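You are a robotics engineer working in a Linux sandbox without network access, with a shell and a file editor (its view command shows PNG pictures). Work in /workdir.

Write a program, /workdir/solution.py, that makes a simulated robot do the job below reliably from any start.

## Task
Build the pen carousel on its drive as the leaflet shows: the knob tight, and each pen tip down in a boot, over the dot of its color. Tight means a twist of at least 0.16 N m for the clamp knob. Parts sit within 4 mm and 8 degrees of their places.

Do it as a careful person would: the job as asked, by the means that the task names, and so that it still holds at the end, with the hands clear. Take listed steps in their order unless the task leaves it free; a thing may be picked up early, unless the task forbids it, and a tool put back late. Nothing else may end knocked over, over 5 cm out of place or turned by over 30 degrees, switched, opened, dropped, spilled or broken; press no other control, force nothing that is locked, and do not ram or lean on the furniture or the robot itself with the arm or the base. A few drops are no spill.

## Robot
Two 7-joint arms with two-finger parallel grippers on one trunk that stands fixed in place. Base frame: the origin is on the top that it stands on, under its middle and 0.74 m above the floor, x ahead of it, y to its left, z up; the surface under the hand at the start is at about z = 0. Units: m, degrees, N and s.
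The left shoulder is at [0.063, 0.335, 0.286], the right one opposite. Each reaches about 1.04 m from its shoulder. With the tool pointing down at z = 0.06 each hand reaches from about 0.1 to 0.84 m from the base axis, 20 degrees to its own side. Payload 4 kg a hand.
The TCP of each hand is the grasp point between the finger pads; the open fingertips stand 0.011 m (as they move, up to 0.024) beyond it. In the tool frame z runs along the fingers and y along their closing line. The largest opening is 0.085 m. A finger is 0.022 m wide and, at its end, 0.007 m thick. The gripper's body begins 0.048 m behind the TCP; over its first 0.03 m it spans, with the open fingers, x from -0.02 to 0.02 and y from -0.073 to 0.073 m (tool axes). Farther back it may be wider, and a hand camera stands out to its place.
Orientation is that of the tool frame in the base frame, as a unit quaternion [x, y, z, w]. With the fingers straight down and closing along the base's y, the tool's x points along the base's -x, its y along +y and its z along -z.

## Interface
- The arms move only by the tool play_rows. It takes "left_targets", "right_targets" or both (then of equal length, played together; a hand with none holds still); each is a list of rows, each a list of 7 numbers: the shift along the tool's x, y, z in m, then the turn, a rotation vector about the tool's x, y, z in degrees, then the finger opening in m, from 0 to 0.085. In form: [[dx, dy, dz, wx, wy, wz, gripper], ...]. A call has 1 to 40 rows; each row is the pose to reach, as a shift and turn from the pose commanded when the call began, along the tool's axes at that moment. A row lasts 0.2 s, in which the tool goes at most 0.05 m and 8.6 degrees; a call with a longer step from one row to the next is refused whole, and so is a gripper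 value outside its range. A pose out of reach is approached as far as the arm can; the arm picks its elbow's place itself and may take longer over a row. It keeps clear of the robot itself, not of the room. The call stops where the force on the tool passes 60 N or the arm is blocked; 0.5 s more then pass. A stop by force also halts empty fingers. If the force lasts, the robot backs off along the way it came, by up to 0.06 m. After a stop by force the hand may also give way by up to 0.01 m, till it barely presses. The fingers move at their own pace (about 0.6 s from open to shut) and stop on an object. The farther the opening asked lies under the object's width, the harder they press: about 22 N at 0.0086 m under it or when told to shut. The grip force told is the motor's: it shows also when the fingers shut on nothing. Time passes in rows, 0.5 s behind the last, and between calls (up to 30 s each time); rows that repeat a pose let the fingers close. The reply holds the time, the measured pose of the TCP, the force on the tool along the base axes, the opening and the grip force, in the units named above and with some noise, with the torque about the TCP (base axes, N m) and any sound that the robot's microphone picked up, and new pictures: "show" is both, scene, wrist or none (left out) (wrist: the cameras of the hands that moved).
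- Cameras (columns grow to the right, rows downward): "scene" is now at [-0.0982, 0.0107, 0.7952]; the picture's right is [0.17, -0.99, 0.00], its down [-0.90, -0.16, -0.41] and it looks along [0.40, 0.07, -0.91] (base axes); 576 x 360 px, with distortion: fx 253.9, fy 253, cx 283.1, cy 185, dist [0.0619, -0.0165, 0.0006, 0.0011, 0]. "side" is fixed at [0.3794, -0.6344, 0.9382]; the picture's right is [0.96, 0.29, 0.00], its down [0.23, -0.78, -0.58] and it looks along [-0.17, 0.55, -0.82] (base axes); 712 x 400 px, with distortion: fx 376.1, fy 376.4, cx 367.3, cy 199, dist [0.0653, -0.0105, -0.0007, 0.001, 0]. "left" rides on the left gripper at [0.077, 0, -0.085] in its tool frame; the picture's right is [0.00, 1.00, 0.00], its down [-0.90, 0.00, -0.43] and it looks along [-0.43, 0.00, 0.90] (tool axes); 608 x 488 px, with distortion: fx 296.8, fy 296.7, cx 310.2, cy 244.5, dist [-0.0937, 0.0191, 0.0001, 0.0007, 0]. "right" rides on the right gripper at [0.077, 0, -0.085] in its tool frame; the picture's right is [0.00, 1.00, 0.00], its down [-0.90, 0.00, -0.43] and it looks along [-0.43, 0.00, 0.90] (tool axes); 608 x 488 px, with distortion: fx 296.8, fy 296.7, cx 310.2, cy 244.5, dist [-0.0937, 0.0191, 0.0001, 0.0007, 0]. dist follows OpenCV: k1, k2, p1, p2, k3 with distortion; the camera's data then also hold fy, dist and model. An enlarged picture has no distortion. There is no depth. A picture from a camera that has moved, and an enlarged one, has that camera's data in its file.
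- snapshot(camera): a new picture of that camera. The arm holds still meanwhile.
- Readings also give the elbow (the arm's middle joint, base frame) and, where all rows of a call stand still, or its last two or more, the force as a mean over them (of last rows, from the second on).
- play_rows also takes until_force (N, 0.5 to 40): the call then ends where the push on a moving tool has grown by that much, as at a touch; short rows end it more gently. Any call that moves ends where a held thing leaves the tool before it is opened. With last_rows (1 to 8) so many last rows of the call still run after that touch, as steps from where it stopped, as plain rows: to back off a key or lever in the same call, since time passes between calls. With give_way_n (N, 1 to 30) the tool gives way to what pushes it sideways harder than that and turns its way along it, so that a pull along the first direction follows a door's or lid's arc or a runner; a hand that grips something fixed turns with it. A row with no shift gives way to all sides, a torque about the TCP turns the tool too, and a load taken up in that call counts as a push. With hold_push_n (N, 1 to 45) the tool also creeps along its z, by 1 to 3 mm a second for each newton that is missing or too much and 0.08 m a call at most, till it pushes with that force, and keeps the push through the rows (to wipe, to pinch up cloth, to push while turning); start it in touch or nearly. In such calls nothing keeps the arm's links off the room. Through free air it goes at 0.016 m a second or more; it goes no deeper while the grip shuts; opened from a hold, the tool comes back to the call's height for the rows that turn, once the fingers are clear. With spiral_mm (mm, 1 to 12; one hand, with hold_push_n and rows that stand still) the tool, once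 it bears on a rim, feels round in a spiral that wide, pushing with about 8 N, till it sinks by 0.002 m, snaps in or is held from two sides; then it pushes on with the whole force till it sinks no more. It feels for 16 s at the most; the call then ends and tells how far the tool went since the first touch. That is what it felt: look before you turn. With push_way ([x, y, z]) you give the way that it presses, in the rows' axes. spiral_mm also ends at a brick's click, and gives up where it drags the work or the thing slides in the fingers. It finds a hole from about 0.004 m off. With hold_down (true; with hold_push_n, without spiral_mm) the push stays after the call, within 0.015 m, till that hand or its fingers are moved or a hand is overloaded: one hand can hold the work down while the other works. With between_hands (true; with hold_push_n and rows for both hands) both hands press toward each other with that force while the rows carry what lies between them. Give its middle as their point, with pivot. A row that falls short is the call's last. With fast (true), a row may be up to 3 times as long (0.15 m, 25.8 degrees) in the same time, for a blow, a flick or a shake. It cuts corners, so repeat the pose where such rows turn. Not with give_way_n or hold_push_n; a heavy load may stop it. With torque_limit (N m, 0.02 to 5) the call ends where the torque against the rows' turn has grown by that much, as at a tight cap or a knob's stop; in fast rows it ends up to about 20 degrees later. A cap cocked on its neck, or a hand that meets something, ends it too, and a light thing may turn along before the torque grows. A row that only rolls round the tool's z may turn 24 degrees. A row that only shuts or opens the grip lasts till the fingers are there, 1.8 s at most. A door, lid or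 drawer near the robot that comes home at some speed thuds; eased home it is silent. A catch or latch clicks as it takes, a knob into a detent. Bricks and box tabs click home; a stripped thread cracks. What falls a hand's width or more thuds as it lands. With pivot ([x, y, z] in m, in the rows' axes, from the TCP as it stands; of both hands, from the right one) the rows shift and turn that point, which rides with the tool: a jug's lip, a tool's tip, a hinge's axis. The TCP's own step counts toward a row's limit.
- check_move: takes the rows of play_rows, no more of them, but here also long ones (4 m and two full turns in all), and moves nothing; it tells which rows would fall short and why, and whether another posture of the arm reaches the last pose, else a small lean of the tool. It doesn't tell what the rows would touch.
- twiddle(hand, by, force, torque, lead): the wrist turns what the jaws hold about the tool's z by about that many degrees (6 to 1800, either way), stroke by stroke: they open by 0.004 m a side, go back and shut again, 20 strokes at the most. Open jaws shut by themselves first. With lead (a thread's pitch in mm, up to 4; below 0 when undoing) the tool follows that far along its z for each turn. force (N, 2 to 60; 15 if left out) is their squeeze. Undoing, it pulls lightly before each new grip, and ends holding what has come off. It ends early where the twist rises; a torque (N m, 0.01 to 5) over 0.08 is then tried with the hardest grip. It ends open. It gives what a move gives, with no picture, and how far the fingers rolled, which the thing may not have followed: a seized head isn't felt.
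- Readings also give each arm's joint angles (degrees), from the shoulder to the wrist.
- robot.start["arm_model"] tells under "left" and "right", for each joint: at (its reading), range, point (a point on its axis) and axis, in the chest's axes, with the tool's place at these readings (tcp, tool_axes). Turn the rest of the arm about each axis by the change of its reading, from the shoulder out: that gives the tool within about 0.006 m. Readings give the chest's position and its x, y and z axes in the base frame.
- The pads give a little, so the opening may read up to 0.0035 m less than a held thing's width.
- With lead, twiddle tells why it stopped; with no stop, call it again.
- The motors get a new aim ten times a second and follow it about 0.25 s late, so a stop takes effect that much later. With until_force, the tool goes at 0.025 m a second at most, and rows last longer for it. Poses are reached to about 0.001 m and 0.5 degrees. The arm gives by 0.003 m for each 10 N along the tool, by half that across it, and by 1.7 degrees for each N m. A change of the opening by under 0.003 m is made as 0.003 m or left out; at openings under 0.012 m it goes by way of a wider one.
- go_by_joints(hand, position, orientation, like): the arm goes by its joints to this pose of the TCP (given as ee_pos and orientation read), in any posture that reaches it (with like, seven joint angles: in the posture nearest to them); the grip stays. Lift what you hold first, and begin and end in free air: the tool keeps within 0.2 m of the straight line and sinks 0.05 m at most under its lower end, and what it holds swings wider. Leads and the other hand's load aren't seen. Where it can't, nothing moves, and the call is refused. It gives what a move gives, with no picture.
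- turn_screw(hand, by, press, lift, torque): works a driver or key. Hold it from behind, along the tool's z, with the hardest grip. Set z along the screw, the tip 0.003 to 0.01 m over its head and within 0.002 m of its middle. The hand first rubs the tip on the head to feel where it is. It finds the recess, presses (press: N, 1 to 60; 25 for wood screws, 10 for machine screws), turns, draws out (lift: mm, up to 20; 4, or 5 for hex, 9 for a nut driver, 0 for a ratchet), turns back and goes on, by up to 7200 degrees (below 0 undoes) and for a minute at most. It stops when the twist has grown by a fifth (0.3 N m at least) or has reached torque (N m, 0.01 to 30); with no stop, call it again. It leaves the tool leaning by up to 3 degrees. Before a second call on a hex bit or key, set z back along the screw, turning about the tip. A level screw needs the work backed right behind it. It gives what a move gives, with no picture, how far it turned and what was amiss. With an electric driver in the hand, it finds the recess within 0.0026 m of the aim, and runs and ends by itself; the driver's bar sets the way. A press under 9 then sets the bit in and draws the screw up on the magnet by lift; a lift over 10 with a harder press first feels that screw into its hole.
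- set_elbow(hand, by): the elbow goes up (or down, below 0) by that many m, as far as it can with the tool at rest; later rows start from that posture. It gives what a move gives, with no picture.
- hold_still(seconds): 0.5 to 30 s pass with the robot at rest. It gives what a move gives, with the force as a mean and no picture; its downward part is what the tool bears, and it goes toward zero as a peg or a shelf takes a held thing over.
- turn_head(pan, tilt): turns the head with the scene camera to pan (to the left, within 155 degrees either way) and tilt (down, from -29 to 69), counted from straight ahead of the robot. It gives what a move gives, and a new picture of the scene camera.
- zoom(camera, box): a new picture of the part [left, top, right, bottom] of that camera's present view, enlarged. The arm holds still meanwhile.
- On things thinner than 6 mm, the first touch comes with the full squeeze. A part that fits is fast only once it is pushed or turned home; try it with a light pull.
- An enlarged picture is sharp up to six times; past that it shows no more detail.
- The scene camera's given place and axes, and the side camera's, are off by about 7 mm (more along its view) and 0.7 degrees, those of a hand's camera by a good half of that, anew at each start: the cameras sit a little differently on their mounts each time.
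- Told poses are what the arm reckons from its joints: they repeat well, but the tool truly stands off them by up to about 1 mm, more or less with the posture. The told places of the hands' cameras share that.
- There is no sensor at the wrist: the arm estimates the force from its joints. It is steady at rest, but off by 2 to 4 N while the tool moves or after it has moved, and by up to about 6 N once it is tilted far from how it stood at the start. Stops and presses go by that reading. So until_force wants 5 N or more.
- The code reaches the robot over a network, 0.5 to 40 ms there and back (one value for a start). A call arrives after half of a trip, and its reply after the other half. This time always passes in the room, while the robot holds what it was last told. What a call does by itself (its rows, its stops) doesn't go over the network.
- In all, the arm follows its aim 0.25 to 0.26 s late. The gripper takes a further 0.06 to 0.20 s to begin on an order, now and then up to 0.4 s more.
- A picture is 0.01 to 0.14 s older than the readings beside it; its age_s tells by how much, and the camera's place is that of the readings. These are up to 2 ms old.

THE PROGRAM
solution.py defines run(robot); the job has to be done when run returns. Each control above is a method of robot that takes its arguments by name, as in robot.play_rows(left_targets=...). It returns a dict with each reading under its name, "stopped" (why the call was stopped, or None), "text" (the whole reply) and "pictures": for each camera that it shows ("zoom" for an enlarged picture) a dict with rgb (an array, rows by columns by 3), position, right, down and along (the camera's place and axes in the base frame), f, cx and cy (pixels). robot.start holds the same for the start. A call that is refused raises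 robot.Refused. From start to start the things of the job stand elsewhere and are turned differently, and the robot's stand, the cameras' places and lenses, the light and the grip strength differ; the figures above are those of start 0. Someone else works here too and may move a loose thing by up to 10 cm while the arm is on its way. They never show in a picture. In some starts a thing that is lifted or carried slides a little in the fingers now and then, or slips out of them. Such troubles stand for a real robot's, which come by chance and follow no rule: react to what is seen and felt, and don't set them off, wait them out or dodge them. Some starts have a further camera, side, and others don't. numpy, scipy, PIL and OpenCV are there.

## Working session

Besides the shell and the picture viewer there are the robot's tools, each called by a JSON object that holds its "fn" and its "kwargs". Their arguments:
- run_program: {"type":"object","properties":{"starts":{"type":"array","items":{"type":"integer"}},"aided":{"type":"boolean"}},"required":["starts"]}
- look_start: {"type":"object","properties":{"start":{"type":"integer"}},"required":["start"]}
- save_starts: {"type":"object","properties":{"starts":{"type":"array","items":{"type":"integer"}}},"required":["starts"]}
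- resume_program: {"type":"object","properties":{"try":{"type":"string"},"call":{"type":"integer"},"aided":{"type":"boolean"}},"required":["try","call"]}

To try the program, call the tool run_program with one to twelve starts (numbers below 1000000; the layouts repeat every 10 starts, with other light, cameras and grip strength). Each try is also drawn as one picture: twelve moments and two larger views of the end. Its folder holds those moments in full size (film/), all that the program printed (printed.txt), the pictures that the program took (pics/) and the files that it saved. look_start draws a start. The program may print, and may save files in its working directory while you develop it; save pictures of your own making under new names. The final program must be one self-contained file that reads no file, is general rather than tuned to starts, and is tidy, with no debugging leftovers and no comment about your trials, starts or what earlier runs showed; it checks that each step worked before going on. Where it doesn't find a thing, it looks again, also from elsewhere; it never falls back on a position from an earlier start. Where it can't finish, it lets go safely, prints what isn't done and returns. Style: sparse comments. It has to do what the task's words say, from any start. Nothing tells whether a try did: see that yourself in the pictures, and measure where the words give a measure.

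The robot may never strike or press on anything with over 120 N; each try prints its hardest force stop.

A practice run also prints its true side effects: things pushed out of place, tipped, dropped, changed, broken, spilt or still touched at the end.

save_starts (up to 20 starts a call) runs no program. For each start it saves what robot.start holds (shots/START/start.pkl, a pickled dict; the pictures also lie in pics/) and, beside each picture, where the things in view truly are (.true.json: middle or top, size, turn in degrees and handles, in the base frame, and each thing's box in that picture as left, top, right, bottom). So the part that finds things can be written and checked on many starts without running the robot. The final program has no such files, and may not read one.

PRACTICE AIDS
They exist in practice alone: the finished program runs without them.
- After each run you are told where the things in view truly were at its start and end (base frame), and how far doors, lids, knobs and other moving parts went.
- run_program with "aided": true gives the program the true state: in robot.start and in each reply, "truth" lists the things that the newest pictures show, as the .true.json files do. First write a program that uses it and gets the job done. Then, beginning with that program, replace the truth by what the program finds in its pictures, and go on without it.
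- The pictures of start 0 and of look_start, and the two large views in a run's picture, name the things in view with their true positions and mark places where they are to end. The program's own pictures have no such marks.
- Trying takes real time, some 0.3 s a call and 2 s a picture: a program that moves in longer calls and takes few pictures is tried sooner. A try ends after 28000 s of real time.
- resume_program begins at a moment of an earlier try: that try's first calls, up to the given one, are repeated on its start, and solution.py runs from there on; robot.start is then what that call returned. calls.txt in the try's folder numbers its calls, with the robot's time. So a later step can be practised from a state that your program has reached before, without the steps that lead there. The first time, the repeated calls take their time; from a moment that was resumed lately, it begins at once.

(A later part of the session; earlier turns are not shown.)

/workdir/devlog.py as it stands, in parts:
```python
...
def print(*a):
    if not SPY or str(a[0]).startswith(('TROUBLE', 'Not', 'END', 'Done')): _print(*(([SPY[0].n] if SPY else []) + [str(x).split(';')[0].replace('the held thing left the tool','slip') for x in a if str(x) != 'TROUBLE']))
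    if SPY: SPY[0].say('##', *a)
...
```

{"fn": "run_program", "kwargs": {"starts": [100,110,107,117,109,119,101,102,104,105,106,108], "aided": true}}

```text
start 100: the program ran to its end; ended at 1646 s after 542 calls; force stops 0; side effects: none; picture: runs/028_start100/film.png
truly, at the start (base frame, m): carousel wheel middle [0.402, 0.28, 0.012], turned -96.0 degrees; rubber boot middle [0.392, -0.106, 0.01], turned -179.0 degrees; rubber boot middle [0.278, 0.223, 0.01], turned 129.0 degrees; rubber boot middle [0.204, 0.172, 0.01], turned 59.0 degrees; rubber boot middle [0.088, 0.145, 0.01], turned 167.0 degrees; rubber boot middle [0.504, -0.044, 0.01], turned -12.0 degrees; rubber boot middle [0.363, 0.143, 0.01], turned -75.0 degrees; rubber boot middle [0.26, 0.283, 0.01], turned -19.0 degrees; rubber boot middle [0.205, 0.334, 0.01], turned 7.0 degrees; spacer sleeve middle [0.408, -0.165, 0.009], turned -179.0 degrees; pen guide middle [0.502, -0.292, 0.01], turned 74.0 degrees; black plotter pen middle [0.303, -0.112, 0.007], turned -82.0 degrees; red plotter pen middle [0.095, -0.148, 0.008], turned 164.0 degrees; green plotter pen middle [0.293, -0.089, 0.007], turned -123.0 degrees; blue plotter pen middle [0.215, 0.068, 0.008], turned 151.0 degrees; purple plotter pen middle [0.141, 0.033, 0.008], turned 95.0 degrees
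truly, at the end (base frame, m): carousel wheel middle [0.316, 0.025, 0.041], turned -180.0 degrees; rubber boot middle [0.286, 0.055, 0.043], turned -132.0 degrees; rubber boot middle [0.346, 0.055, 0.043], turned 143.0 degrees; rubber boot middle [0.316, 0.067, 0.043], turned 44.0 degrees; rubber boot middle [0.316, -0.017, 0.043], turned 139.0 degrees; rubber boot middle [0.274, 0.025, 0.043], turned 33.0 degrees; rubber boot middle [0.287, -0.005, 0.043], turned -89.0 degrees; rubber boot middle [0.358, 0.025, 0.043], turned -4.0 degrees; rubber boot middle [0.346, -0.004, 0.043], turned -53.0 degrees; spacer sleeve middle [0.315, 0.025, 0.062], turned -179.0 degrees; pen guide middle [0.316, 0.025, 0.08], turned 88.0 degrees; black plotter pen middle [0.274, 0.027, 0.07], turned 142.0 degrees; red plotter pen middle [0.285, -0.004, 0.07], turned 50.0 degrees; green plotter pen middle [0.314, -0.017, 0.07], turned 5.0 degrees; blue plotter pen middle [0.345, -0.006, 0.07], turned -151.0 degrees; purple plotter pen middle [0.358, 0.023, 0.07], turned -176.0 degrees
532 Done: the carousel is built and the knob is tight.

start 110: the program ran to its end; ended at 1863 s after 659 calls; force stops 0; side effects: none; picture: runs/028_start110/film.png
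truly, at the start (base frame, m): carousel wheel middle [0.402, 0.28, 0.012], turned -96.0 degrees; rubber boot middle [0.392, -0.106, 0.01], turned -179.0 degrees; rubber boot middle [0.278, 0.223, 0.01], turned 129.0 degrees; rubber boot middle [0.204, 0.172, 0.01], turned 59.0 degrees; rubber boot middle [0.088, 0.145, 0.01], turned 167.0 degrees; rubber boot middle [0.504, -0.044, 0.01], turned -12.0 degrees; rubber boot middle [0.363, 0.143, 0.01], turned -75.0 degrees; rubber boot middle [0.26, 0.283, 0.01], turned -19.0 degrees; rubber boot middle [0.205, 0.334, 0.01], turned 7.0 degrees; spacer sleeve middle [0.408, -0.165, 0.009], turned -179.0 degrees; pen guide middle [0.502, -0.292, 0.01], turned 74.0 degrees; black plotter pen middle [0.303, -0.112, 0.007], turned -82.0 degrees; red plotter pen middle [0.095, -0.148, 0.008], turned 164.0 degrees; green plotter pen middle [0.293, -0.089, 0.007], turned -123.0 degrees; blue plotter pen middle [0.215, 0.068, 0.008], turned 151.0 degrees; purple plotter pen middle [0.141, 0.033, 0.008], turned 95.0 degrees
truly, at the end (base frame, m): carousel wheel middle [0.316, 0.025, 0.041], turned -180.0 degrees; rubber boot middle [0.286, 0.055, 0.043], turned -132.0 degrees; rubber boot middle [0.346, 0.055, 0.043], turned 144.0 degrees; rubber boot middle [0.316, 0.067, 0.043], turned 43.0 degrees; rubber boot middle [0.316, -0.017, 0.043], turned 78.0 degrees; rubber boot middle [0.274, 0.025, 0.043], turned 32.0 degrees; rubber boot middle [0.286, -0.005, 0.043], turned -90.0 degrees; rubber boot middle [0.358, 0.025, 0.043], turned -7.0 degrees; rubber boot middle [0.346, -0.004, 0.043], turned -7.0 degrees; spacer sleeve middle [0.315, 0.025, 0.062], turned -144.0 degrees; pen guide middle [0.316, 0.025, 0.08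], turned 91.0 degrees; black plotter pen middle [0.274, 0.025, 0.07], turned 65.0 degrees; red plotter pen middle [0.287, -0.005, 0.07], turned 40.0 degrees; green plotter pen middle [0.317, -0.017, 0.07], turned 15.0 degrees; blue plotter pen middle [0.346, -0.004, 0.07], turned 141.0 degrees; purple plotter pen middle [0.358, 0.026, 0.07], turned -132.0 degrees
199 the fingers didn't get the sleeve
204 the sleeve isn't where it was
627 the black pen isn't in sight
655 Done: the carousel is built and the knob is tight.

start 107: the program ran to its end; ended at 1724 s after 593 calls; force stops 0; side effects: none; picture: runs/028_start107/film.png
truly, at the start (base frame, m): carousel wheel middle [0.399, 0.086, 0.012], turned -165.0 degrees; rubber boot middle [0.253, 0.246, 0.01], turned 8.0 degrees; rubber boot middle [0.475, -0.06, 0.01], turned -89.0 degrees; rubber boot middle [0.235, 0.048, 0.01], turned 130.0 degrees; rubber boot middle [0.127, 0.039, 0.01], turned -14.0 degrees; rubber boot middle [0.415, -0.202, 0.01], turned 59.0 degrees; rubber boot middle [0.446, -0.022, 0.01], turned 20.0 degrees; rubber boot middle [0.305, 0.194, 0.01], turned -176.0 degrees; rubber boot middle [0.439, 0.222, 0.01], turned 179.0 degrees; spacer sleeve middle [0.345, -0.203, 0.009], turned 18.0 degrees; pen guide middle [0.348, -0.295, 0.01], turned 179.0 degrees; black plotter pen middle [0.379, -0.068, 0.008], turned 50.0 degrees; red plotter pen middle [0.135, -0.159, 0.008], turned 90.0 degrees; green plotter pen middle [0.124, -0.046, 0.008], turned 124.0 degrees; blue plotter pen middle [0.018, -0.103, 0.008], turned -58.0 degrees; purple plotter pen middle [0.184, -0.422, 0.007], turned 90.0 degrees
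truly, at the end (base frame, m): carousel wheel middle [0.266, -0.075, 0.041], turned 180.0 degrees; rubber boot middle [0.308, -0.075, 0.043], turned -112.0 degrees; rubber boot middle [0.266, -0.117, 0.043], turned -13.0 degrees; rubber boot middle [0.237, -0.045, 0.043], turned 141.0 degrees; rubber boot middle [0.224, -0.075, 0.043], turned 47.0 degrees; rubber boot middle [0.295, -0.105, 0.043], turned 104.0 degrees; rubber boot middle [0.236, -0.104, 0.043], turned 50.0 degrees; rubber boot middle [0.266, -0.033, 0.043], turned 67.0 degrees; rubber boot middle [0.296, -0.045, 0.043], turned 118.0 degrees; spacer sleeve middle [0.266, -0.075, 0.062], turned 49.0 degrees; pen guide middle [0.266, -0.075, 0.08], turned -91.0 degrees; black plotter pen middle [0.224, -0.075, 0.07], turned 174.0 degrees; red plotter pen middle [0.236, -0.104, 0.07], turned 38.0 degrees; green plotter pen middle [0.265, -0.117, 0.07], turned -173.0 degrees; blue plotter pen middle [0.295, -0.105, 0.07], turned 176.0 degrees; purple plotter pen middle [0.308, -0.075, 0.07], turned 139.0 degrees
105 stopped in row 5 (left hand): slip
397 the fingers didn't get down to the orange pen
590 Done: the carousel is built and the knob is tight.

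start 117: the program ran to its end; ended at 1757 s after 634 calls; force stops 0; side effects: none; picture: runs/028_start117/film.png
truly, at the start (base frame, m): carousel wheel middle [0.399, 0.086, 0.012], turned -165.0 degrees; rubber boot middle [0.253, 0.246, 0.01], turned 8.0 degrees; rubber boot middle [0.475, -0.06, 0.01], turned -89.0 degrees; rubber boot middle [0.235, 0.048, 0.01], turned 130.0 degrees; rubber boot middle [0.127, 0.039, 0.01], turned -14.0 degrees; rubber boot middle [0.415, -0.202, 0.01], turned 59.0 degrees; rubber boot middle [0.446, -0.022, 0.01], turned 20.0 degrees; rubber boot middle [0.305, 0.194, 0.01], turned -176.0 degrees; rubber boot middle [0.439, 0.222, 0.01], turned 179.0 degrees; spacer sleeve middle [0.345, -0.203, 0.009], turned 18.0 degrees; pen guide middle [0.348, -0.295, 0.01], turned 179.0 degrees; black plotter pen middle [0.379, -0.068, 0.008], turned 50.0 degrees; red plotter pen middle [0.135, -0.159, 0.008], turned 90.0 degrees; green plotter pen middle [0.124, -0.046, 0.008], turned 124.0 degrees; blue plotter pen middle [0.018, -0.103, 0.008], turned -58.0 degrees; purple plotter pen middle [0.184, -0.422, 0.007], turned 90.0 degrees
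truly, at the end (base frame, m): carousel wheel middle [0.266, -0.075, 0.041], turned -178.0 degrees; rubber boot middle [0.308, -0.074, 0.043], turned -97.0 degrees; rubber boot middle [0.296, -0.104, 0.043], turned 113.0 degrees; rubber boot middle [0.235, -0.046, 0.043], turned 147.0 degrees; rubber boot middle [0.224, -0.076, 0.043], turned 20.0 degrees; rubber boot middle [0.267, -0.117, 0.043], turned 106.0 degrees; rubber boot middle [0.237, -0.105, 0.043], turned 22.0 degrees; rubber boot middle [0.265, -0.033, 0.043], turned 74.0 degrees; rubber boot middle [0.295, -0.045, 0.043], turned 121.0 degrees; spacer sleeve middle [0.266, -0.075, 0.062], turned 64.0 degrees; pen guide middle [0.266, -0.075, 0.08], turned -92.0 degrees; black plotter pen middle [0.224, -0.074, 0.07], turned -27.0 degrees; red plotter pen middle [0.235, -0.104, 0.07], turned 140.0 degrees; green plotter pen middle [0.265, -0.117, 0.07], turned -178.0 degrees; blue plotter pen middle [0.295, -0.105, 0.07], turned -133.0 degrees; purple plotter pen middle [0.308, -0.076, 0.07], turned 21.0 degrees
398 the fingers didn't get down to the orange pen
403 the fingers didn't get down to the orange pen
418 the fingers didn't get down to the orange pen
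423 the fingers didn't get down to the orange pen
622 Done: the carousel is built and the knob is tight.

start 109: the program ran to its end; ended at 1430 s after 662 calls; force stops 0; side effects: none; picture: runs/028_start109/film.png
truly, at the start (base frame, m): carousel wheel middle [0.466, 0.274, 0.012], turned -86.0 degrees; rubber boot middle [0.253, 0.186, 0.01], turned -47.0 degrees; rubber boot middle [0.433, 0.078, 0.01], turned -55.0 degrees; rubber boot middle [0.353, 0.104, 0.01], turned 38.0 degrees; rubber boot middle [0.295, 0.3, 0.01], turned 9.0 degrees; rubber boot middle [0.287, -0.126, 0.01], turned 14.0 degrees; rubber boot middle [0.358, -0.177, 0.01], turned -98.0 degrees; rubber boot middle [0.213, 0.114, 0.01], turned -35.0 degrees; rubber boot middle [0.201, 0.016, 0.01], turned 41.0 degrees; spacer sleeve middle [0.42, 0.157, 0.009], turned -129.0 degrees; pen guide middle [0.452, -0.418, 0.01], turned -63.0 degrees; black plotter pen middle [0.212, -0.374, 0.008], turned -74.0 degrees; red plotter pen middle [0.374, -0.124, 0.008], turned 52.0 degrees; green plotter pen middle [0.409, -0.073, 0.008], turned 154.0 degrees; blue plotter pen middle [0.481, -0.131, 0.008], turned -21.0 degrees; purple plotter pen middle [0.136, -0.219, 0.008], turned -90.0 degrees
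truly, at the end (base frame, m): carousel wheel middle [0.316, -0.025, 0.041], turned 178.0 degrees; rubber boot middle [0.346, 0.004, 0.043], turned -49.0 degrees; rubber boot middle [0.285, -0.054, 0.043], turned -84.0 degrees; rubber boot middle [0.314, -0.067, 0.043], turned 53.0 degrees; rubber boot middle [0.358, -0.026, 0.043], turned 8.0 degrees; rubber boot middle [0.287, 0.006, 0.043], turned 87.0 degrees; rubber boot middle [0.318, 0.017, 0.043], turned -24.0 degrees; rubber boot middle [0.345, -0.055, 0.043], turned -36.0 degrees; rubber boot middle [0.274, -0.023, 0.043], turned 87.0 degrees; spacer sleeve middle [0.316, -0.026, 0.062], turned -143.0 degrees; pen guide middle [0.316, -0.025, 0.08], turned -2.0 degrees; black plotter pen middle [0.274, -0.023, 0.07], turned 162.0 degrees; red plotter pen middle [0.285, -0.053, 0.07], turned 75.0 degrees; green plotter pen middle [0.314, -0.067, 0.07], turned 105.0 degrees; blue plotter pen middle [0.345, -0.056, 0.07], turned -180.0 degrees; purple plotter pen middle [0.358, -0.027, 0.07], turned 91.0 degrees
332 the fingers didn't get the purple pen
336 the purple pen isn't where it was
417 stopped (right hand): slip
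459 stopped (right hand): slip
626 Done: the carousel is built and the knob is tight.

start 119: the program ran to its end; ended at 1554 s after 602 calls; force stops 0; side effects: none; picture: runs/028_start119/film.png
truly, at the start (base frame, m): carousel wheel middle [0.466, 0.274, 0.012], turned -86.0 degrees; rubber boot middle [0.253, 0.186, 0.01], turned -47.0 degrees; rubber boot middle [0.433, 0.078, 0.01], turned -55.0 degrees; rubber boot middle [0.353, 0.104, 0.01], turned 38.0 degrees; rubber boot middle [0.295, 0.3, 0.01], turned 9.0 degrees; rubber boot middle [0.287, -0.126, 0.01], turned 14.0 degrees; rubber boot middle [0.358, -0.177, 0.01], turned -98.0 degrees; rubber boot middle [0.213, 0.114, 0.01], turned -35.0 degrees; rubber boot middle [0.201, 0.016, 0.01], turned 41.0 degrees; spacer sleeve middle [0.42, 0.157, 0.009], turned -129.0 degrees; pen guide middle [0.452, -0.418, 0.01], turned -63.0 degrees; black plotter pen middle [0.212, -0.374, 0.008], turned -74.0 degrees; red plotter pen middle [0.374, -0.124, 0.008], turned 52.0 degrees; green plotter pen middle [0.409, -0.073, 0.008], turned 154.0 degrees; blue plotter pen middle [0.481, -0.131, 0.008], turned -21.0 degrees; purple plotter pen middle [0.136, -0.219, 0.008], turned -90.0 degrees
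truly, at the end (base frame, m): carousel wheel middle [0.316, -0.025, 0.041], turned -180.0 degrees; rubber boot middle [0.346, 0.005, 0.043], turned -56.0 degrees; rubber boot middle [0.287, -0.055, 0.043], turned -26.0 degrees; rubber boot middle [0.317, -0.067, 0.043], turned 52.0 degrees; rubber boot middle [0.358, -0.025, 0.043], turned 58.0 degrees; rubber boot middle [0.287, 0.005, 0.043], turned 90.0 degrees; rubber boot middle [0.316, 0.017, 0.043], turned -22.0 degrees; rubber boot middle [0.346, -0.054, 0.043], turned -38.0 degrees; rubber boot middle [0.274, -0.025, 0.043], turned 54.0 degrees; spacer sleeve middle [0.316, -0.025, 0.062], turned -176.0 degrees; pen guide middle [0.316, -0.025, 0.08], turned 90.0 degrees; black plotter pen middle [0.274, -0.025, 0.07], turned -177.0 degrees; red plotter pen middle [0.286, -0.054, 0.07], turned 80.0 degrees; green plotter pen middle [0.316, -0.067, 0.07], turned 103.0 degrees; blue plotter pen middle [0.346, -0.055, 0.07], turned -167.0 degrees; purple plotter pen middle [0.358, -0.025, 0.07], turned 130.0 degrees
45 the fingers didn't get the wheel
48 the wheel isn't where it was
110 the boot doesn't seem to sit right
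179 the boot slipped out
468 stopped in row 5 (left hand): slip
581 Done: the carousel is built and the knob is tight.

start 101: the program did not end by itself; ended at 85 s after 39 calls; force stops 0; side effects: none; picture: runs/028_start101/film.png
truly, at the start (base frame, m): carousel wheel middle [0.416, 0.243, 0.012], turned -17.0 degrees; rubber boot middle [0.169, 0.156, 0.01], turned -105.0 degrees; rubber boot middle [0.112, 0.211, 0.01], turned -127.0 degrees; rubber boot middle [0.383, 0.049, 0.01], turned 162.0 degrees; rubber boot middle [0.209, 0.309, 0.01], turned 144.0 degrees; rubber boot middle [0.281, -0.126, 0.01], turned 162.0 degrees; rubber boot middle [0.358, 0.393, 0.01], turned 50.0 degrees; rubber boot middle [0.244, 0.217, 0.01], turned 157.0 degrees; rubber boot middle [0.111, 0.066, 0.01], turned -14.0 degrees; spacer sleeve middle [0.411, 0.005, 0.009], turned -43.0 degrees; pen guide middle [0.237, -0.404, 0.01], turned 131.0 degrees; black plotter pen middle [0.155, -0.094, 0.008], turned 88.0 degrees; red plotter pen middle [0.319, -0.243, 0.008], turned -88.0 degrees; green plotter pen middle [0.012, -0.219, 0.008], turned 154.0 degrees; blue plotter pen middle [0.401, -0.041, 0.008], turned -98.0 degrees; purple plotter pen middle [0.289, -0.188, 0.008], turned -59.0 degrees
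truly, at the end (base frame, m): carousel wheel middle [0.416, 0.243, 0.012], turned -17.0 degrees; rubber boot middle [0.169, 0.156, 0.01], turned -105.0 degrees; rubber boot middle [0.112, 0.211, 0.01], turned -127.0 degrees; rubber boot middle [0.383, 0.049, 0.01], turned 162.0 degrees; rubber boot middle [0.209, 0.309, 0.01], turned 144.0 degrees; rubber boot middle [0.281, -0.126, 0.01], turned 162.0 degrees; rubber boot middle [0.358, 0.393, 0.01], turned 50.0 degrees; rubber boot middle [0.244, 0.217, 0.01], turned 157.0 degrees; rubber boot middle [0.111, 0.066, 0.01], turned -14.0 degrees; spacer sleeve middle [0.411, 0.005, 0.009], turned -43.0 degrees; pen guide middle [0.237, -0.404, 0.01], turned 131.0 degrees; black plotter pen middle [0.155, -0.094, 0.008], turned 88.0 degrees; red plotter pen middle [0.319, -0.243, 0.008], turned -88.0 degrees; green plotter pen middle [0.012, -0.219, 0.008], turned 154.0 degrees; blue plotter pen middle [0.401, -0.041, 0.008], turned -98.0 degrees; purple plotter pen middle [0.289, -0.188, 0.008], turned -59.0 degrees

start 102: the program ran to its end; ended at 1259 s after 537 calls; force stops 0; side effects: none; picture: runs/028_start102/film.png
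truly, at the start (base frame, m): carousel wheel middle [0.418, 0.095, 0.012], turned 53.0 degrees; rubber boot middle [0.321, 0.219, 0.01], turned -48.0 degrees; rubber boot middle [0.466, -0.138, 0.01], turned -119.0 degrees; rubber boot middle [0.12, 0.231, 0.01], turned 18.0 degrees; rubber boot middle [0.131, 0.032, 0.01], turned -72.0 degrees; rubber boot middle [0.362, 0.27, 0.01], turned -86.0 degrees; rubber boot middle [0.185, -0.185, 0.01], turned 38.0 degrees; rubber boot middle [0.216, 0.107, 0.01], turned -110.0 degrees; rubber boot middle [0.21, 0.048, 0.01], turned -127.0 degrees; spacer sleeve middle [0.018, -0.201, 0.009], turned 18.0 degrees; pen guide middle [0.321, -0.263, 0.01], turned -179.0 degrees; black plotter pen middle [0.37, -0.159, 0.008], turned -32.0 degrees; red plotter pen middle [0.405, -0.083, 0.008], turned -122.0 degrees; green plotter pen middle [0.176, -0.099, 0.008], turned -15.0 degrees; blue plotter pen middle [0.387, -0.358, 0.008], turned -118.0 degrees; purple plotter pen middle [0.342, -0.447, 0.008], turned 165.0 degrees
truly, at the end (base frame, m): carousel wheel middle [0.266, -0.075, 0.041], turned 0.0 degrees; rubber boot middle [0.296, -0.045, 0.043], turned -94.0 degrees; rubber boot middle [0.265, -0.117, 0.043], turned -42.0 degrees; rubber boot middle [0.295, -0.105, 0.043], turned -13.0 degrees; rubber boot middle [0.224, -0.075, 0.043], turned -40.0 degrees; rubber boot middle [0.308, -0.075, 0.043], turned -116.0 degrees; rubber boot middle [0.236, -0.104, 0.043], turned 84.0 degrees; rubber boot middle [0.266, -0.033, 0.043], turned -141.0 degrees; rubber boot middle [0.236, -0.045, 0.043], turned -112.0 degrees; spacer sleeve middle [0.266, -0.074, 0.062], turned 79.0 degrees; pen guide middle [0.266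, -0.075, 0.08], turned -90.0 degrees; black plotter pen middle [0.224, -0.075, 0.07], turned -27.0 degrees; red plotter pen middle [0.237, -0.105, 0.07], turned 61.0 degrees; green plotter pen middle [0.266, -0.117, 0.07], turned 1.0 degrees; blue plotter pen middle [0.296, -0.104, 0.07], turned -49.0 degrees; purple plotter pen middle [0.308, -0.075, 0.07], turned 25.0 degrees
259 stopped in row 5 (right hand): slip
368 stopped in row 5 (left hand): slip
531 Done: the carousel is built and the knob is tight.

start 104: the program ran to its end; ended at 1126 s after 500 calls; force stops 0; side effects: none; picture: runs/028_start104/film.png
truly, at the start (base frame, m): carousel wheel middle [0.352, 0.257, 0.012], turned 7.0 degrees; rubber boot middle [0.402, 0.028, 0.01], turned -6.0 degrees; rubber boot middle [0.142, 0.118, 0.01], turned -35.0 degrees; rubber boot middle [0.408, 0.118, 0.01], turned 2.0 degrees; rubber boot middle [0.183, -0.086, 0.01], turned -161.0 degrees; rubber boot middle [0.374, -0.215, 0.01], turned -140.0 degrees; rubber boot middle [0.338, 0.091, 0.01], turned 144.0 degrees; rubber boot middle [0.265, 0.092, 0.01], turned -130.0 degrees; rubber boot middle [0.339, 0.139, 0.01], turned 11.0 degrees; spacer sleeve middle [0.496, -0.04, 0.009], turned 176.0 degrees; pen guide middle [0.374, -0.328, 0.01], turned 172.0 degrees; black plotter pen middle [0.487, -0.227, 0.008], turned -127.0 degrees; red plotter pen middle [0.209, -0.213, 0.008], turned 120.0 degrees; green plotter pen middle [0.154, -0.302, 0.008], turned 94.0 degrees; blue plotter pen middle [0.133, -0.015, 0.008], turned 148.0 degrees; purple plotter pen middle [0.33, -0.42, 0.008], turned 87.0 degrees
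truly, at the end (base frame, m): carousel wheel middle [0.316, -0.075, 0.041], turned 1.0 degrees; rubber boot middle [0.316, -0.033, 0.043], turned 25.0 degrees; rubber boot middle [0.346, -0.104, 0.043], turned -124.0 degrees; rubber boot middle [0.286, -0.105, 0.043], turned 37.0 degrees; rubber boot middle [0.346, -0.045, 0.043], turned 104.0 degrees; rubber boot middle [0.358, -0.074, 0.043], turned -111.0 degrees; rubber boot middle [0.286, -0.045, 0.043], turned 160.0 degrees; rubber boot middle [0.274, -0.075, 0.043], turned -128.0 degrees; rubber boot middle [0.317, -0.117, 0.043], turned 23.0 degrees; spacer sleeve middle [0.316, -0.074, 0.062], turned 144.0 degrees; pen guide middle [0.316, -0.075, 0.08], turned 178.0 degrees; black plotter pen middle [0.274, -0.073, 0.07], turned -168.0 degrees; red plotter pen middle [0.285, -0.104, 0.07], turned 106.0 degrees; green plotter pen middle [0.314, -0.117, 0.07], turned -150.0 degrees; blue plotter pen middle [0.344, -0.105, 0.07], turned -153.0 degrees; purple plotter pen middle [0.358, -0.076, 0.07], turned -156.0 degrees
59 the fingers didn't get the boot
65 the boot isn't where it was
161 stopped (right hand): slip
498 Done: the carousel is built and the knob is tight.

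start 105: the program ran to its end; ended at 2050 s after 626 calls; force stops 0; side effects: none; picture: runs/028_start105/film.png
truly, at the start (base frame, m): carousel wheel middle [0.341, 0.339, 0.012], turned -149.0 degrees; rubber boot middle [0.452, 0.002, 0.01], turned 173.0 degrees; rubber boot middle [0.459, 0.09, 0.01], turned 163.0 degrees; rubber boot middle [0.168, 0.005, 0.01], turned -9.0 degrees; rubber boot middle [0.386, 0.098, 0.01], turned 28.0 degrees; rubber boot middle [0.292, 0.111, 0.01], turned 165.0 degrees; rubber boot middle [0.522, -0.039, 0.01], turned 159.0 degrees; rubber boot middle [0.435, -0.039, 0.01], turned 3.0 degrees; rubber boot middle [0.149, 0.223, 0.01], turned 70.0 degrees; spacer sleeve middle [0.199, -0.166, 0.009], turned 119.0 degrees; pen guide middle [0.403, -0.289, 0.01], turned -28.0 degrees; black plotter pen middle [0.391, -0.174, 0.008], turned 132.0 degrees; red plotter pen middle [0.209, -0.317, 0.008], turned 8.0 degrees; green plotter pen middle [0.122, -0.021, 0.008], turned -15.0 degrees; blue plotter pen middle [0.134, -0.232, 0.008], turned -35.0 degrees; purple plotter pen middle [0.43, -0.43, 0.008], turned -147.0 degrees
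truly, at the end (base frame, m): carousel wheel middle [0.316, -0.025, 0.041], turned 90.0 degrees; rubber boot middle [0.274, -0.025, 0.043], turned 158.0 degrees; rubber boot middle [0.316, 0.017, 0.043], turned 57.0 degrees; rubber boot middle [0.287, 0.004, 0.043], turned 21.0 degrees; rubber boot middle [0.346, 0.004, 0.043], turned 43.0 degrees; rubber boot middle [0.358, -0.025, 0.043], turned -179.0 degrees; rubber boot middle [0.346, -0.055, 0.043], turned -37.0 degrees; rubber boot middle [0.286, -0.055, 0.043], turned 4.0 degrees; rubber boot middle [0.316, -0.067, 0.043], turned 24.0 degrees; spacer sleeve middle [0.317, -0.025, 0.062], turned 179.0 degrees; pen guide middle [0.316, -0.025, 0.08], turned -1.0 degrees; black plotter pen middle [0.274, -0.025, 0.07], turned 19.0 degrees; red plotter pen middle [0.286, -0.054, 0.07], turned -125.0 degrees; green plotter pen middle [0.315, -0.067, 0.07], turned 165.0 degrees; blue plotter pen middle [0.345, -0.055, 0.07], turned -150.0 degrees; purple plotter pen middle [0.357, -0.026, 0.07], turned -15.0 degrees
486 the fingers have no room at the yellow pen
494 the fingers have no room at the yellow pen
502 the fingers have no room at the yellow pen
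510 the fingers have no room at the yellow pen
518 the fingers have no room at the yellow pen
526 the fingers have no room at the yellow pen
534 the fingers have no room at the yellow pen
624 Done: the carousel is built and the knob is tight.

start 106: the program ran to its end; ended at 1360 s after 493 calls; force stops 0; side effects: none; picture: runs/028_start106/film.png
truly, at the start (base frame, m): carousel wheel middle [0.072, 0.164, 0.012], turned -149.0 degrees; rubber boot middle [0.477, -0.162, 0.01], turned 3.0 degrees; rubber boot middle [0.336, 0.13, 0.01], turned 59.0 degrees; rubber boot middle [0.455, 0.221, 0.01], turned 32.0 degrees; rubber boot middle [0.415, 0.115, 0.01], turned 111.0 degrees; rubber boot middle [0.339, -0.295, 0.01], turned -8.0 degrees; rubber boot middle [0.252, 0.111, 0.01], turned -81.0 degrees; rubber boot middle [0.238, 0.172, 0.01], turned -88.0 degrees; rubber boot middle [0.198, -0.013, 0.01], turned -164.0 degrees; spacer sleeve middle [0.382, 0.011, 0.009], turned -56.0 degrees; pen guide middle [0.407, -0.461, 0.01], turned 65.0 degrees; black plotter pen middle [0.336, -0.248, 0.008], turned -73.0 degrees; red plotter pen middle [0.462, -0.091, 0.008], turned 71.0 degrees; green plotter pen middle [0.223, -0.488, 0.007], turned -92.0 degrees; blue plotter pen middle [0.203, 0.039, 0.008], turned 44.0 degrees; purple plotter pen middle [0.479, -0.275, 0.008], turned -28.0 degrees
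truly, at the end (base frame, m): carousel wheel middle [0.316, -0.125, 0.041], turned 90.0 degrees; rubber boot middle [0.346, -0.096, 0.043], turned 18.0 degrees; rubber boot middle [0.287, -0.155, 0.043], turned 14.0 degrees; rubber boot middle [0.346, -0.155, 0.043], turned 18.0 degrees; rubber boot middle [0.274, -0.125, 0.043], turned 127.0 degrees; rubber boot middle [0.358, -0.125, 0.043], turned 7.0 degrees; rubber boot middle [0.287, -0.095, 0.043], turned -82.0 degrees; rubber boot middle [0.316, -0.167, 0.043], turned -87.0 degrees; rubber boot middle [0.317, -0.083, 0.043], turned -162.0 degrees; spacer sleeve middle [0.317, -0.125, 0.062], turned -40.0 degrees; pen guide middle [0.316, -0.125, 0.08], turned 178.0 degrees; black plotter pen middle [0.274, -0.123, 0.07], turned -95.0 degrees; red plotter pen middle [0.285, -0.153, 0.07], turned 5.0 degrees; green plotter pen middle [0.314, -0.167, 0.07], turned -148.0 degrees; blue plotter pen middle [0.344, -0.156, 0.07], turned -177.0 degrees; purple plotter pen middle [0.358, -0.127, 0.07], turned -169.0 degrees
491 Done: the carousel is built and the knob is tight.

start 108: the program ran to its end; ended at 1417 s after 481 calls; force stops 0; side effects: none; picture: runs/028_start108/film.png
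truly, at the start (base frame, m): carousel wheel middle [0.392, 0.195, 0.012], turned 167.0 degrees; rubber boot middle [0.25, 0.142, 0.01], turned -14.0 degrees; rubber boot middle [0.287, 0.295, 0.01], turned -151.0 degrees; rubber boot middle [0.151, 0.227, 0.01], turned 110.0 degrees; rubber boot middle [0.092, 0.125, 0.01], turned -53.0 degrees; rubber boot middle [0.182, -0.047, 0.01], turned 15.0 degrees; rubber boot middle [0.547, 0.161, 0.01], turned 64.0 degrees; rubber boot middle [0.395, 0.049, 0.01], turned 84.0 degrees; rubber boot middle [0.297, 0.074, 0.01], turned 3.0 degrees; spacer sleeve middle [0.525, 0.068, 0.009], turned -142.0 degrees; pen guide middle [0.404, -0.296, 0.01], turned 5.0 degrees; black plotter pen middle [0.25, -0.436, 0.008], turned 79.0 degrees; red plotter pen middle [0.161, -0.111, 0.008], turned -8.0 degrees; green plotter pen middle [0.421, -0.437, 0.008], turned 157.0 degrees; blue plotter pen middle [0.514, -0.277, 0.008], turned -176.0 degrees; purple plotter pen middle [0.097, -0.215, 0.008], turned 92.0 degrees
truly, at the end (base frame, m): carousel wheel middle [0.316, -0.075, 0.041], turned 90.0 degrees; rubber boot middle [0.316, -0.033, 0.043], turned -118.0 degrees; rubber boot middle [0.358, -0.074, 0.043], turned -138.0 degrees; rubber boot middle [0.346, -0.104, 0.043], turned 81.0 degrees; rubber boot middle [0.286, -0.045, 0.043], turned -158.0 degrees; rubber boot middle [0.274, -0.075, 0.043], turned 16.0 degrees; rubber boot middle [0.346, -0.045, 0.043], turned 66.0 degrees; rubber boot middle [0.287, -0.105, 0.043], turned 100.0 degrees; rubber boot middle [0.316, -0.117, 0.043], turned 8.0 degrees; spacer sleeve middle [0.317, -0.075, 0.062], turned -172.0 degrees; pen guide middle [0.316, -0.075,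 0.08], turned 2.0 degrees; black plotter pen middle [0.274, -0.077, 0.07], turned 139.0 degrees; red plotter pen middle [0.288, -0.106, 0.07], turned -2.0 degrees; green plotter pen middle [0.317, -0.117, 0.07], turned 163.0 degrees; blue plotter pen middle [0.347, -0.104, 0.07], turned -114.0 degrees; purple plotter pen middle [0.358, -0.074, 0.07], turned -166.0 degrees
477 Done: the carousel is built and the knob is tight.
```

```bash
cd /workdir; ls -la --time-style=full-iso runs/028_start101 runs/028_start105 | cut -c24-; tail -12 runs/028_start101/trace.txt | cut -c1-220; cat runs/028_start101/printed.txt | tail; wc runs/028_start101/trace.txt; tail -3 runs/028_start101/calls.txt | cut -c1-300
```

```text
nt    4096 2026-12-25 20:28:13.371707999 +0000 .
nt    4096 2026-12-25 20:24:42.055700276 +0000 ..
nt     743 1970-01-01 00:00:00.000000000 +0000 calls.txt
nt    4096 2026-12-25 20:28:13.151707991 +0000 film
nt 1443710 1970-01-01 00:00:00.000000000 +0000 film.png
nt    4096 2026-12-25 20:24:53.509792943 +0000 pics
nt       0 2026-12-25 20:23:54.488145961 +0000 printed.txt
nt  101760 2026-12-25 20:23:54.120682313 +0000 solution.py
nt    3051 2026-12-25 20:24:58.455700875 +0000 trace.txt



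nt     4096 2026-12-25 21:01:20.987780645 +0000 .
nt     4096 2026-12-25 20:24:42.055700276 +0000 ..
nt    13605 1970-01-01 00:00:00.000000000 +0000 calls.txt
nt     4096 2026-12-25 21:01:20.751780637 +0000 film
nt  1523110 1970-01-01 00:00:00.000000000 +0000 film.png
nt 69003566 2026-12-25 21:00:47.351779416 +0000 log.pkl
nt    12288 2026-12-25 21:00:42.231779229 +0000 pics
nt      384 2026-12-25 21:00:43.511779275 +0000 printed.txt
nt   101760 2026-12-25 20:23:58.045398589 +0000 solution.py
nt    81457 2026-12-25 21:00:47.295779414 +0000 trace.txt
29 zoom l [124, 0, 484, 290] # 12
30 go_b l 64+1.4 [0.2906 0.0806 0.3398] q [ 45   4  -2  96   0  80 -47] F [1.4, -0.6, 0.9] w 0.0851 0.1   
31 zoom l [124, 0, 484, 290] # 13
32 go_b l 66+1.5 [0.4303 0.0805 0.3401] q [ 34  19   0  77   0  84 -34] F [-0.8, -0.8, 0.0] w 0.0851 0.0   
33 zoom l [124, 0, 484, 290] # 14
34 go_b l 74+8.2 [0.2906 0.0406 0.1598] q [ 50  19  -2 114   1  47  94] F [0.1, 0.1, 1.0] w 0.0851 0.1   
35 zoom l [140, 37, 480, 310] # 15
36 go_b l 79+4.9 [0.2535 0.0508 0.1896] q [ 57  13   2 116   0  51  12] F [0.7, 1.0, 0.6] w 0.0851 0.0   
37 zoom l [159, 46, 462, 288] # 16
38 go_b l 85+6.1 [0.2412 0.0067 0.1697] q [ 61  18   0 112   0  49 -94] F [-0.5, 1.1, 1.1] w 0.0851 0.0   
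39 zoom l [147, 40, 474, 303] # 17
## cal left [0.2649 0.0248 0.0263 0.0903] [ 0.0011 -0.0003  0.0008 -0.011   0.0055  0.0011] 42 0.13
  41  680 3051 runs/028_start101/trace.txt
37 78.9 s zoom
38 85.0 s go_by_joints
39 85.0 s zoom
```

```bash
cd /workdir && free -m; cat /sys/fs/cgroup/memory.max /sys/fs/cgroup/memory.peak /sys/fs/cgroup/memory.events 2>/dev/null; dmesg 2>/dev/null | tail -3; nproc; for s in 100 101 102 104 105 106 107 108 109 110 117 119; do python - <<E
import os,glob,re
f=sorted(glob.glob('runs/028_start$s/pics/*.png')); t=[os.path.getmtime(x) for x in f]
import numpy as np
d=np.diff(sorted(t)); i=np.argsort(-d)[:3] if len(d) else []
print($s,len(f),[(int(k),round(d[k])) for k in i])
E
done; ls -la --time-style=full-iso runs/028_start101/pics | tail -3; ls -la --time-style=full-iso runs/028_start100/pics | sed -n 36,44p
```

```text
               total        used        free      shared  buff/cache   available
Mem:            3984         362        3322          13         534        3621
Swap:              0           0           0
2
100 138 [(0, 0), (1, 0), (2, 0)]
101 22 [(0, 0), (1, 0), (2, 0)]
102 135 [(0, 0), (1, 0), (2, 0)]
104 135 [(0, 0), (1, 0), (2, 0)]
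105 177 [(0, 0), (1, 0), (2, 0)]
106 128 [(0, 0), (1, 0), (2, 0)]
107 151 [(0, 0), (1, 0), (2, 0)]
108 122 [(0, 0), (1, 0), (2, 0)]
109 152 [(0, 0), (1, 0), (2, 0)]
110 194 [(0, 0), (1, 0), (2, 0)]
117 148 [(0, 0), (1, 0), (2, 0)]
119 153 [(0, 0), (1, 0), (2, 0)]
-rw-r--r-- 1 agent agent 347158 1970-01-01 00:00:00.000000000 +0000 045_zoom.png
-rw-r--r-- 1 agent agent    203 1970-01-01 00:00:00.000000000 +0000 048_zoom.json
-rw-r--r-- 1 agent agent 356169 1970-01-01 00:00:00.000000000 +0000 048_zoom.png
-rw-r--r-- 1 agent agent    197 1970-01-01 00:00:00.000000000 +0000 038_zoom.json
-rw-r--r-- 1 agent agent 326252 1970-01-01 00:00:00.000000000 +0000 038_zoom.png
-rw-r--r-- 1 agent agent    195 1970-01-01 00:00:00.000000000 +0000 040_zoom.json
-rw-r--r-- 1 agent agent 320756 1970-01-01 00:00:00.000000000 +0000 040_zoom.png
-rw-r--r-- 1 agent agent    199 1970-01-01 00:00:00.000000000 +0000 042_zoom.json
-rw-r--r-- 1 agent agent 333021 1970-01-01 00:00:00.000000000 +0000 042_zoom.png
-rw-r--r-- 1 agent agent    198 1970-01-01 00:00:00.000000000 +0000 045_zoom.json
-rw-r--r-- 1 agent agent 335623 1970-01-01 00:00:00.000000000 +0000 045_zoom.png
-rw-r--r-- 1 agent agent    200 1970-01-01 00:00:00.000000000 +0000 048_zoom.json
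```

```bash
cd /workdir && ls && wc -l src/*.py && free -m
```

```text
__pycache__
base.py
cal011.pkl
cal1.py
cal5.npy
dev.py
devlog.py
final.sh
g1.py
g2.py
g3.py
g4.py
k0.py
lg.py
m1.py
meas.py
mk.sh
mont.py
p1.py
p2.py
pics
q1.py
q2.py
q3.py
q4.py
q5.py
q6.py
q7.py
q8.py
q9.py
runs
s1.py
shots
sim.py
solution.py
src
src_ctx3
src_ctx5
src_ctx6
src_ctx7
src_pre_tidy
start0
t1.py
t2.py
t3.py
t4.py
t5.py
tr.sh
v
x1.py
x10.py
x2.py
x3.py
x4.py
x5.py
x6.py
x7.py
x8.py
x9.py
y1.py
y2.py
y3.py
y4.py
y5.py
z1.py
z10.py
z11.py
z12.py
z2.py
z3.py
z4.py
z5.py
z6.py
z7.py
z8.py
z9.py
  113 src/a_geom.py
   82 src/b_room.py
  189 src/c_view.py
  369 src/d_parts.py
  221 src/e_arm.py
  284 src/f_survey.py
  245 src/g_plan.py
  399 src/h_job.py
 1902 total
               total        used        free      shared  buff/cache   available
Mem:            3984         372        3220          13         627        3611
Swap:              0           0           0
```

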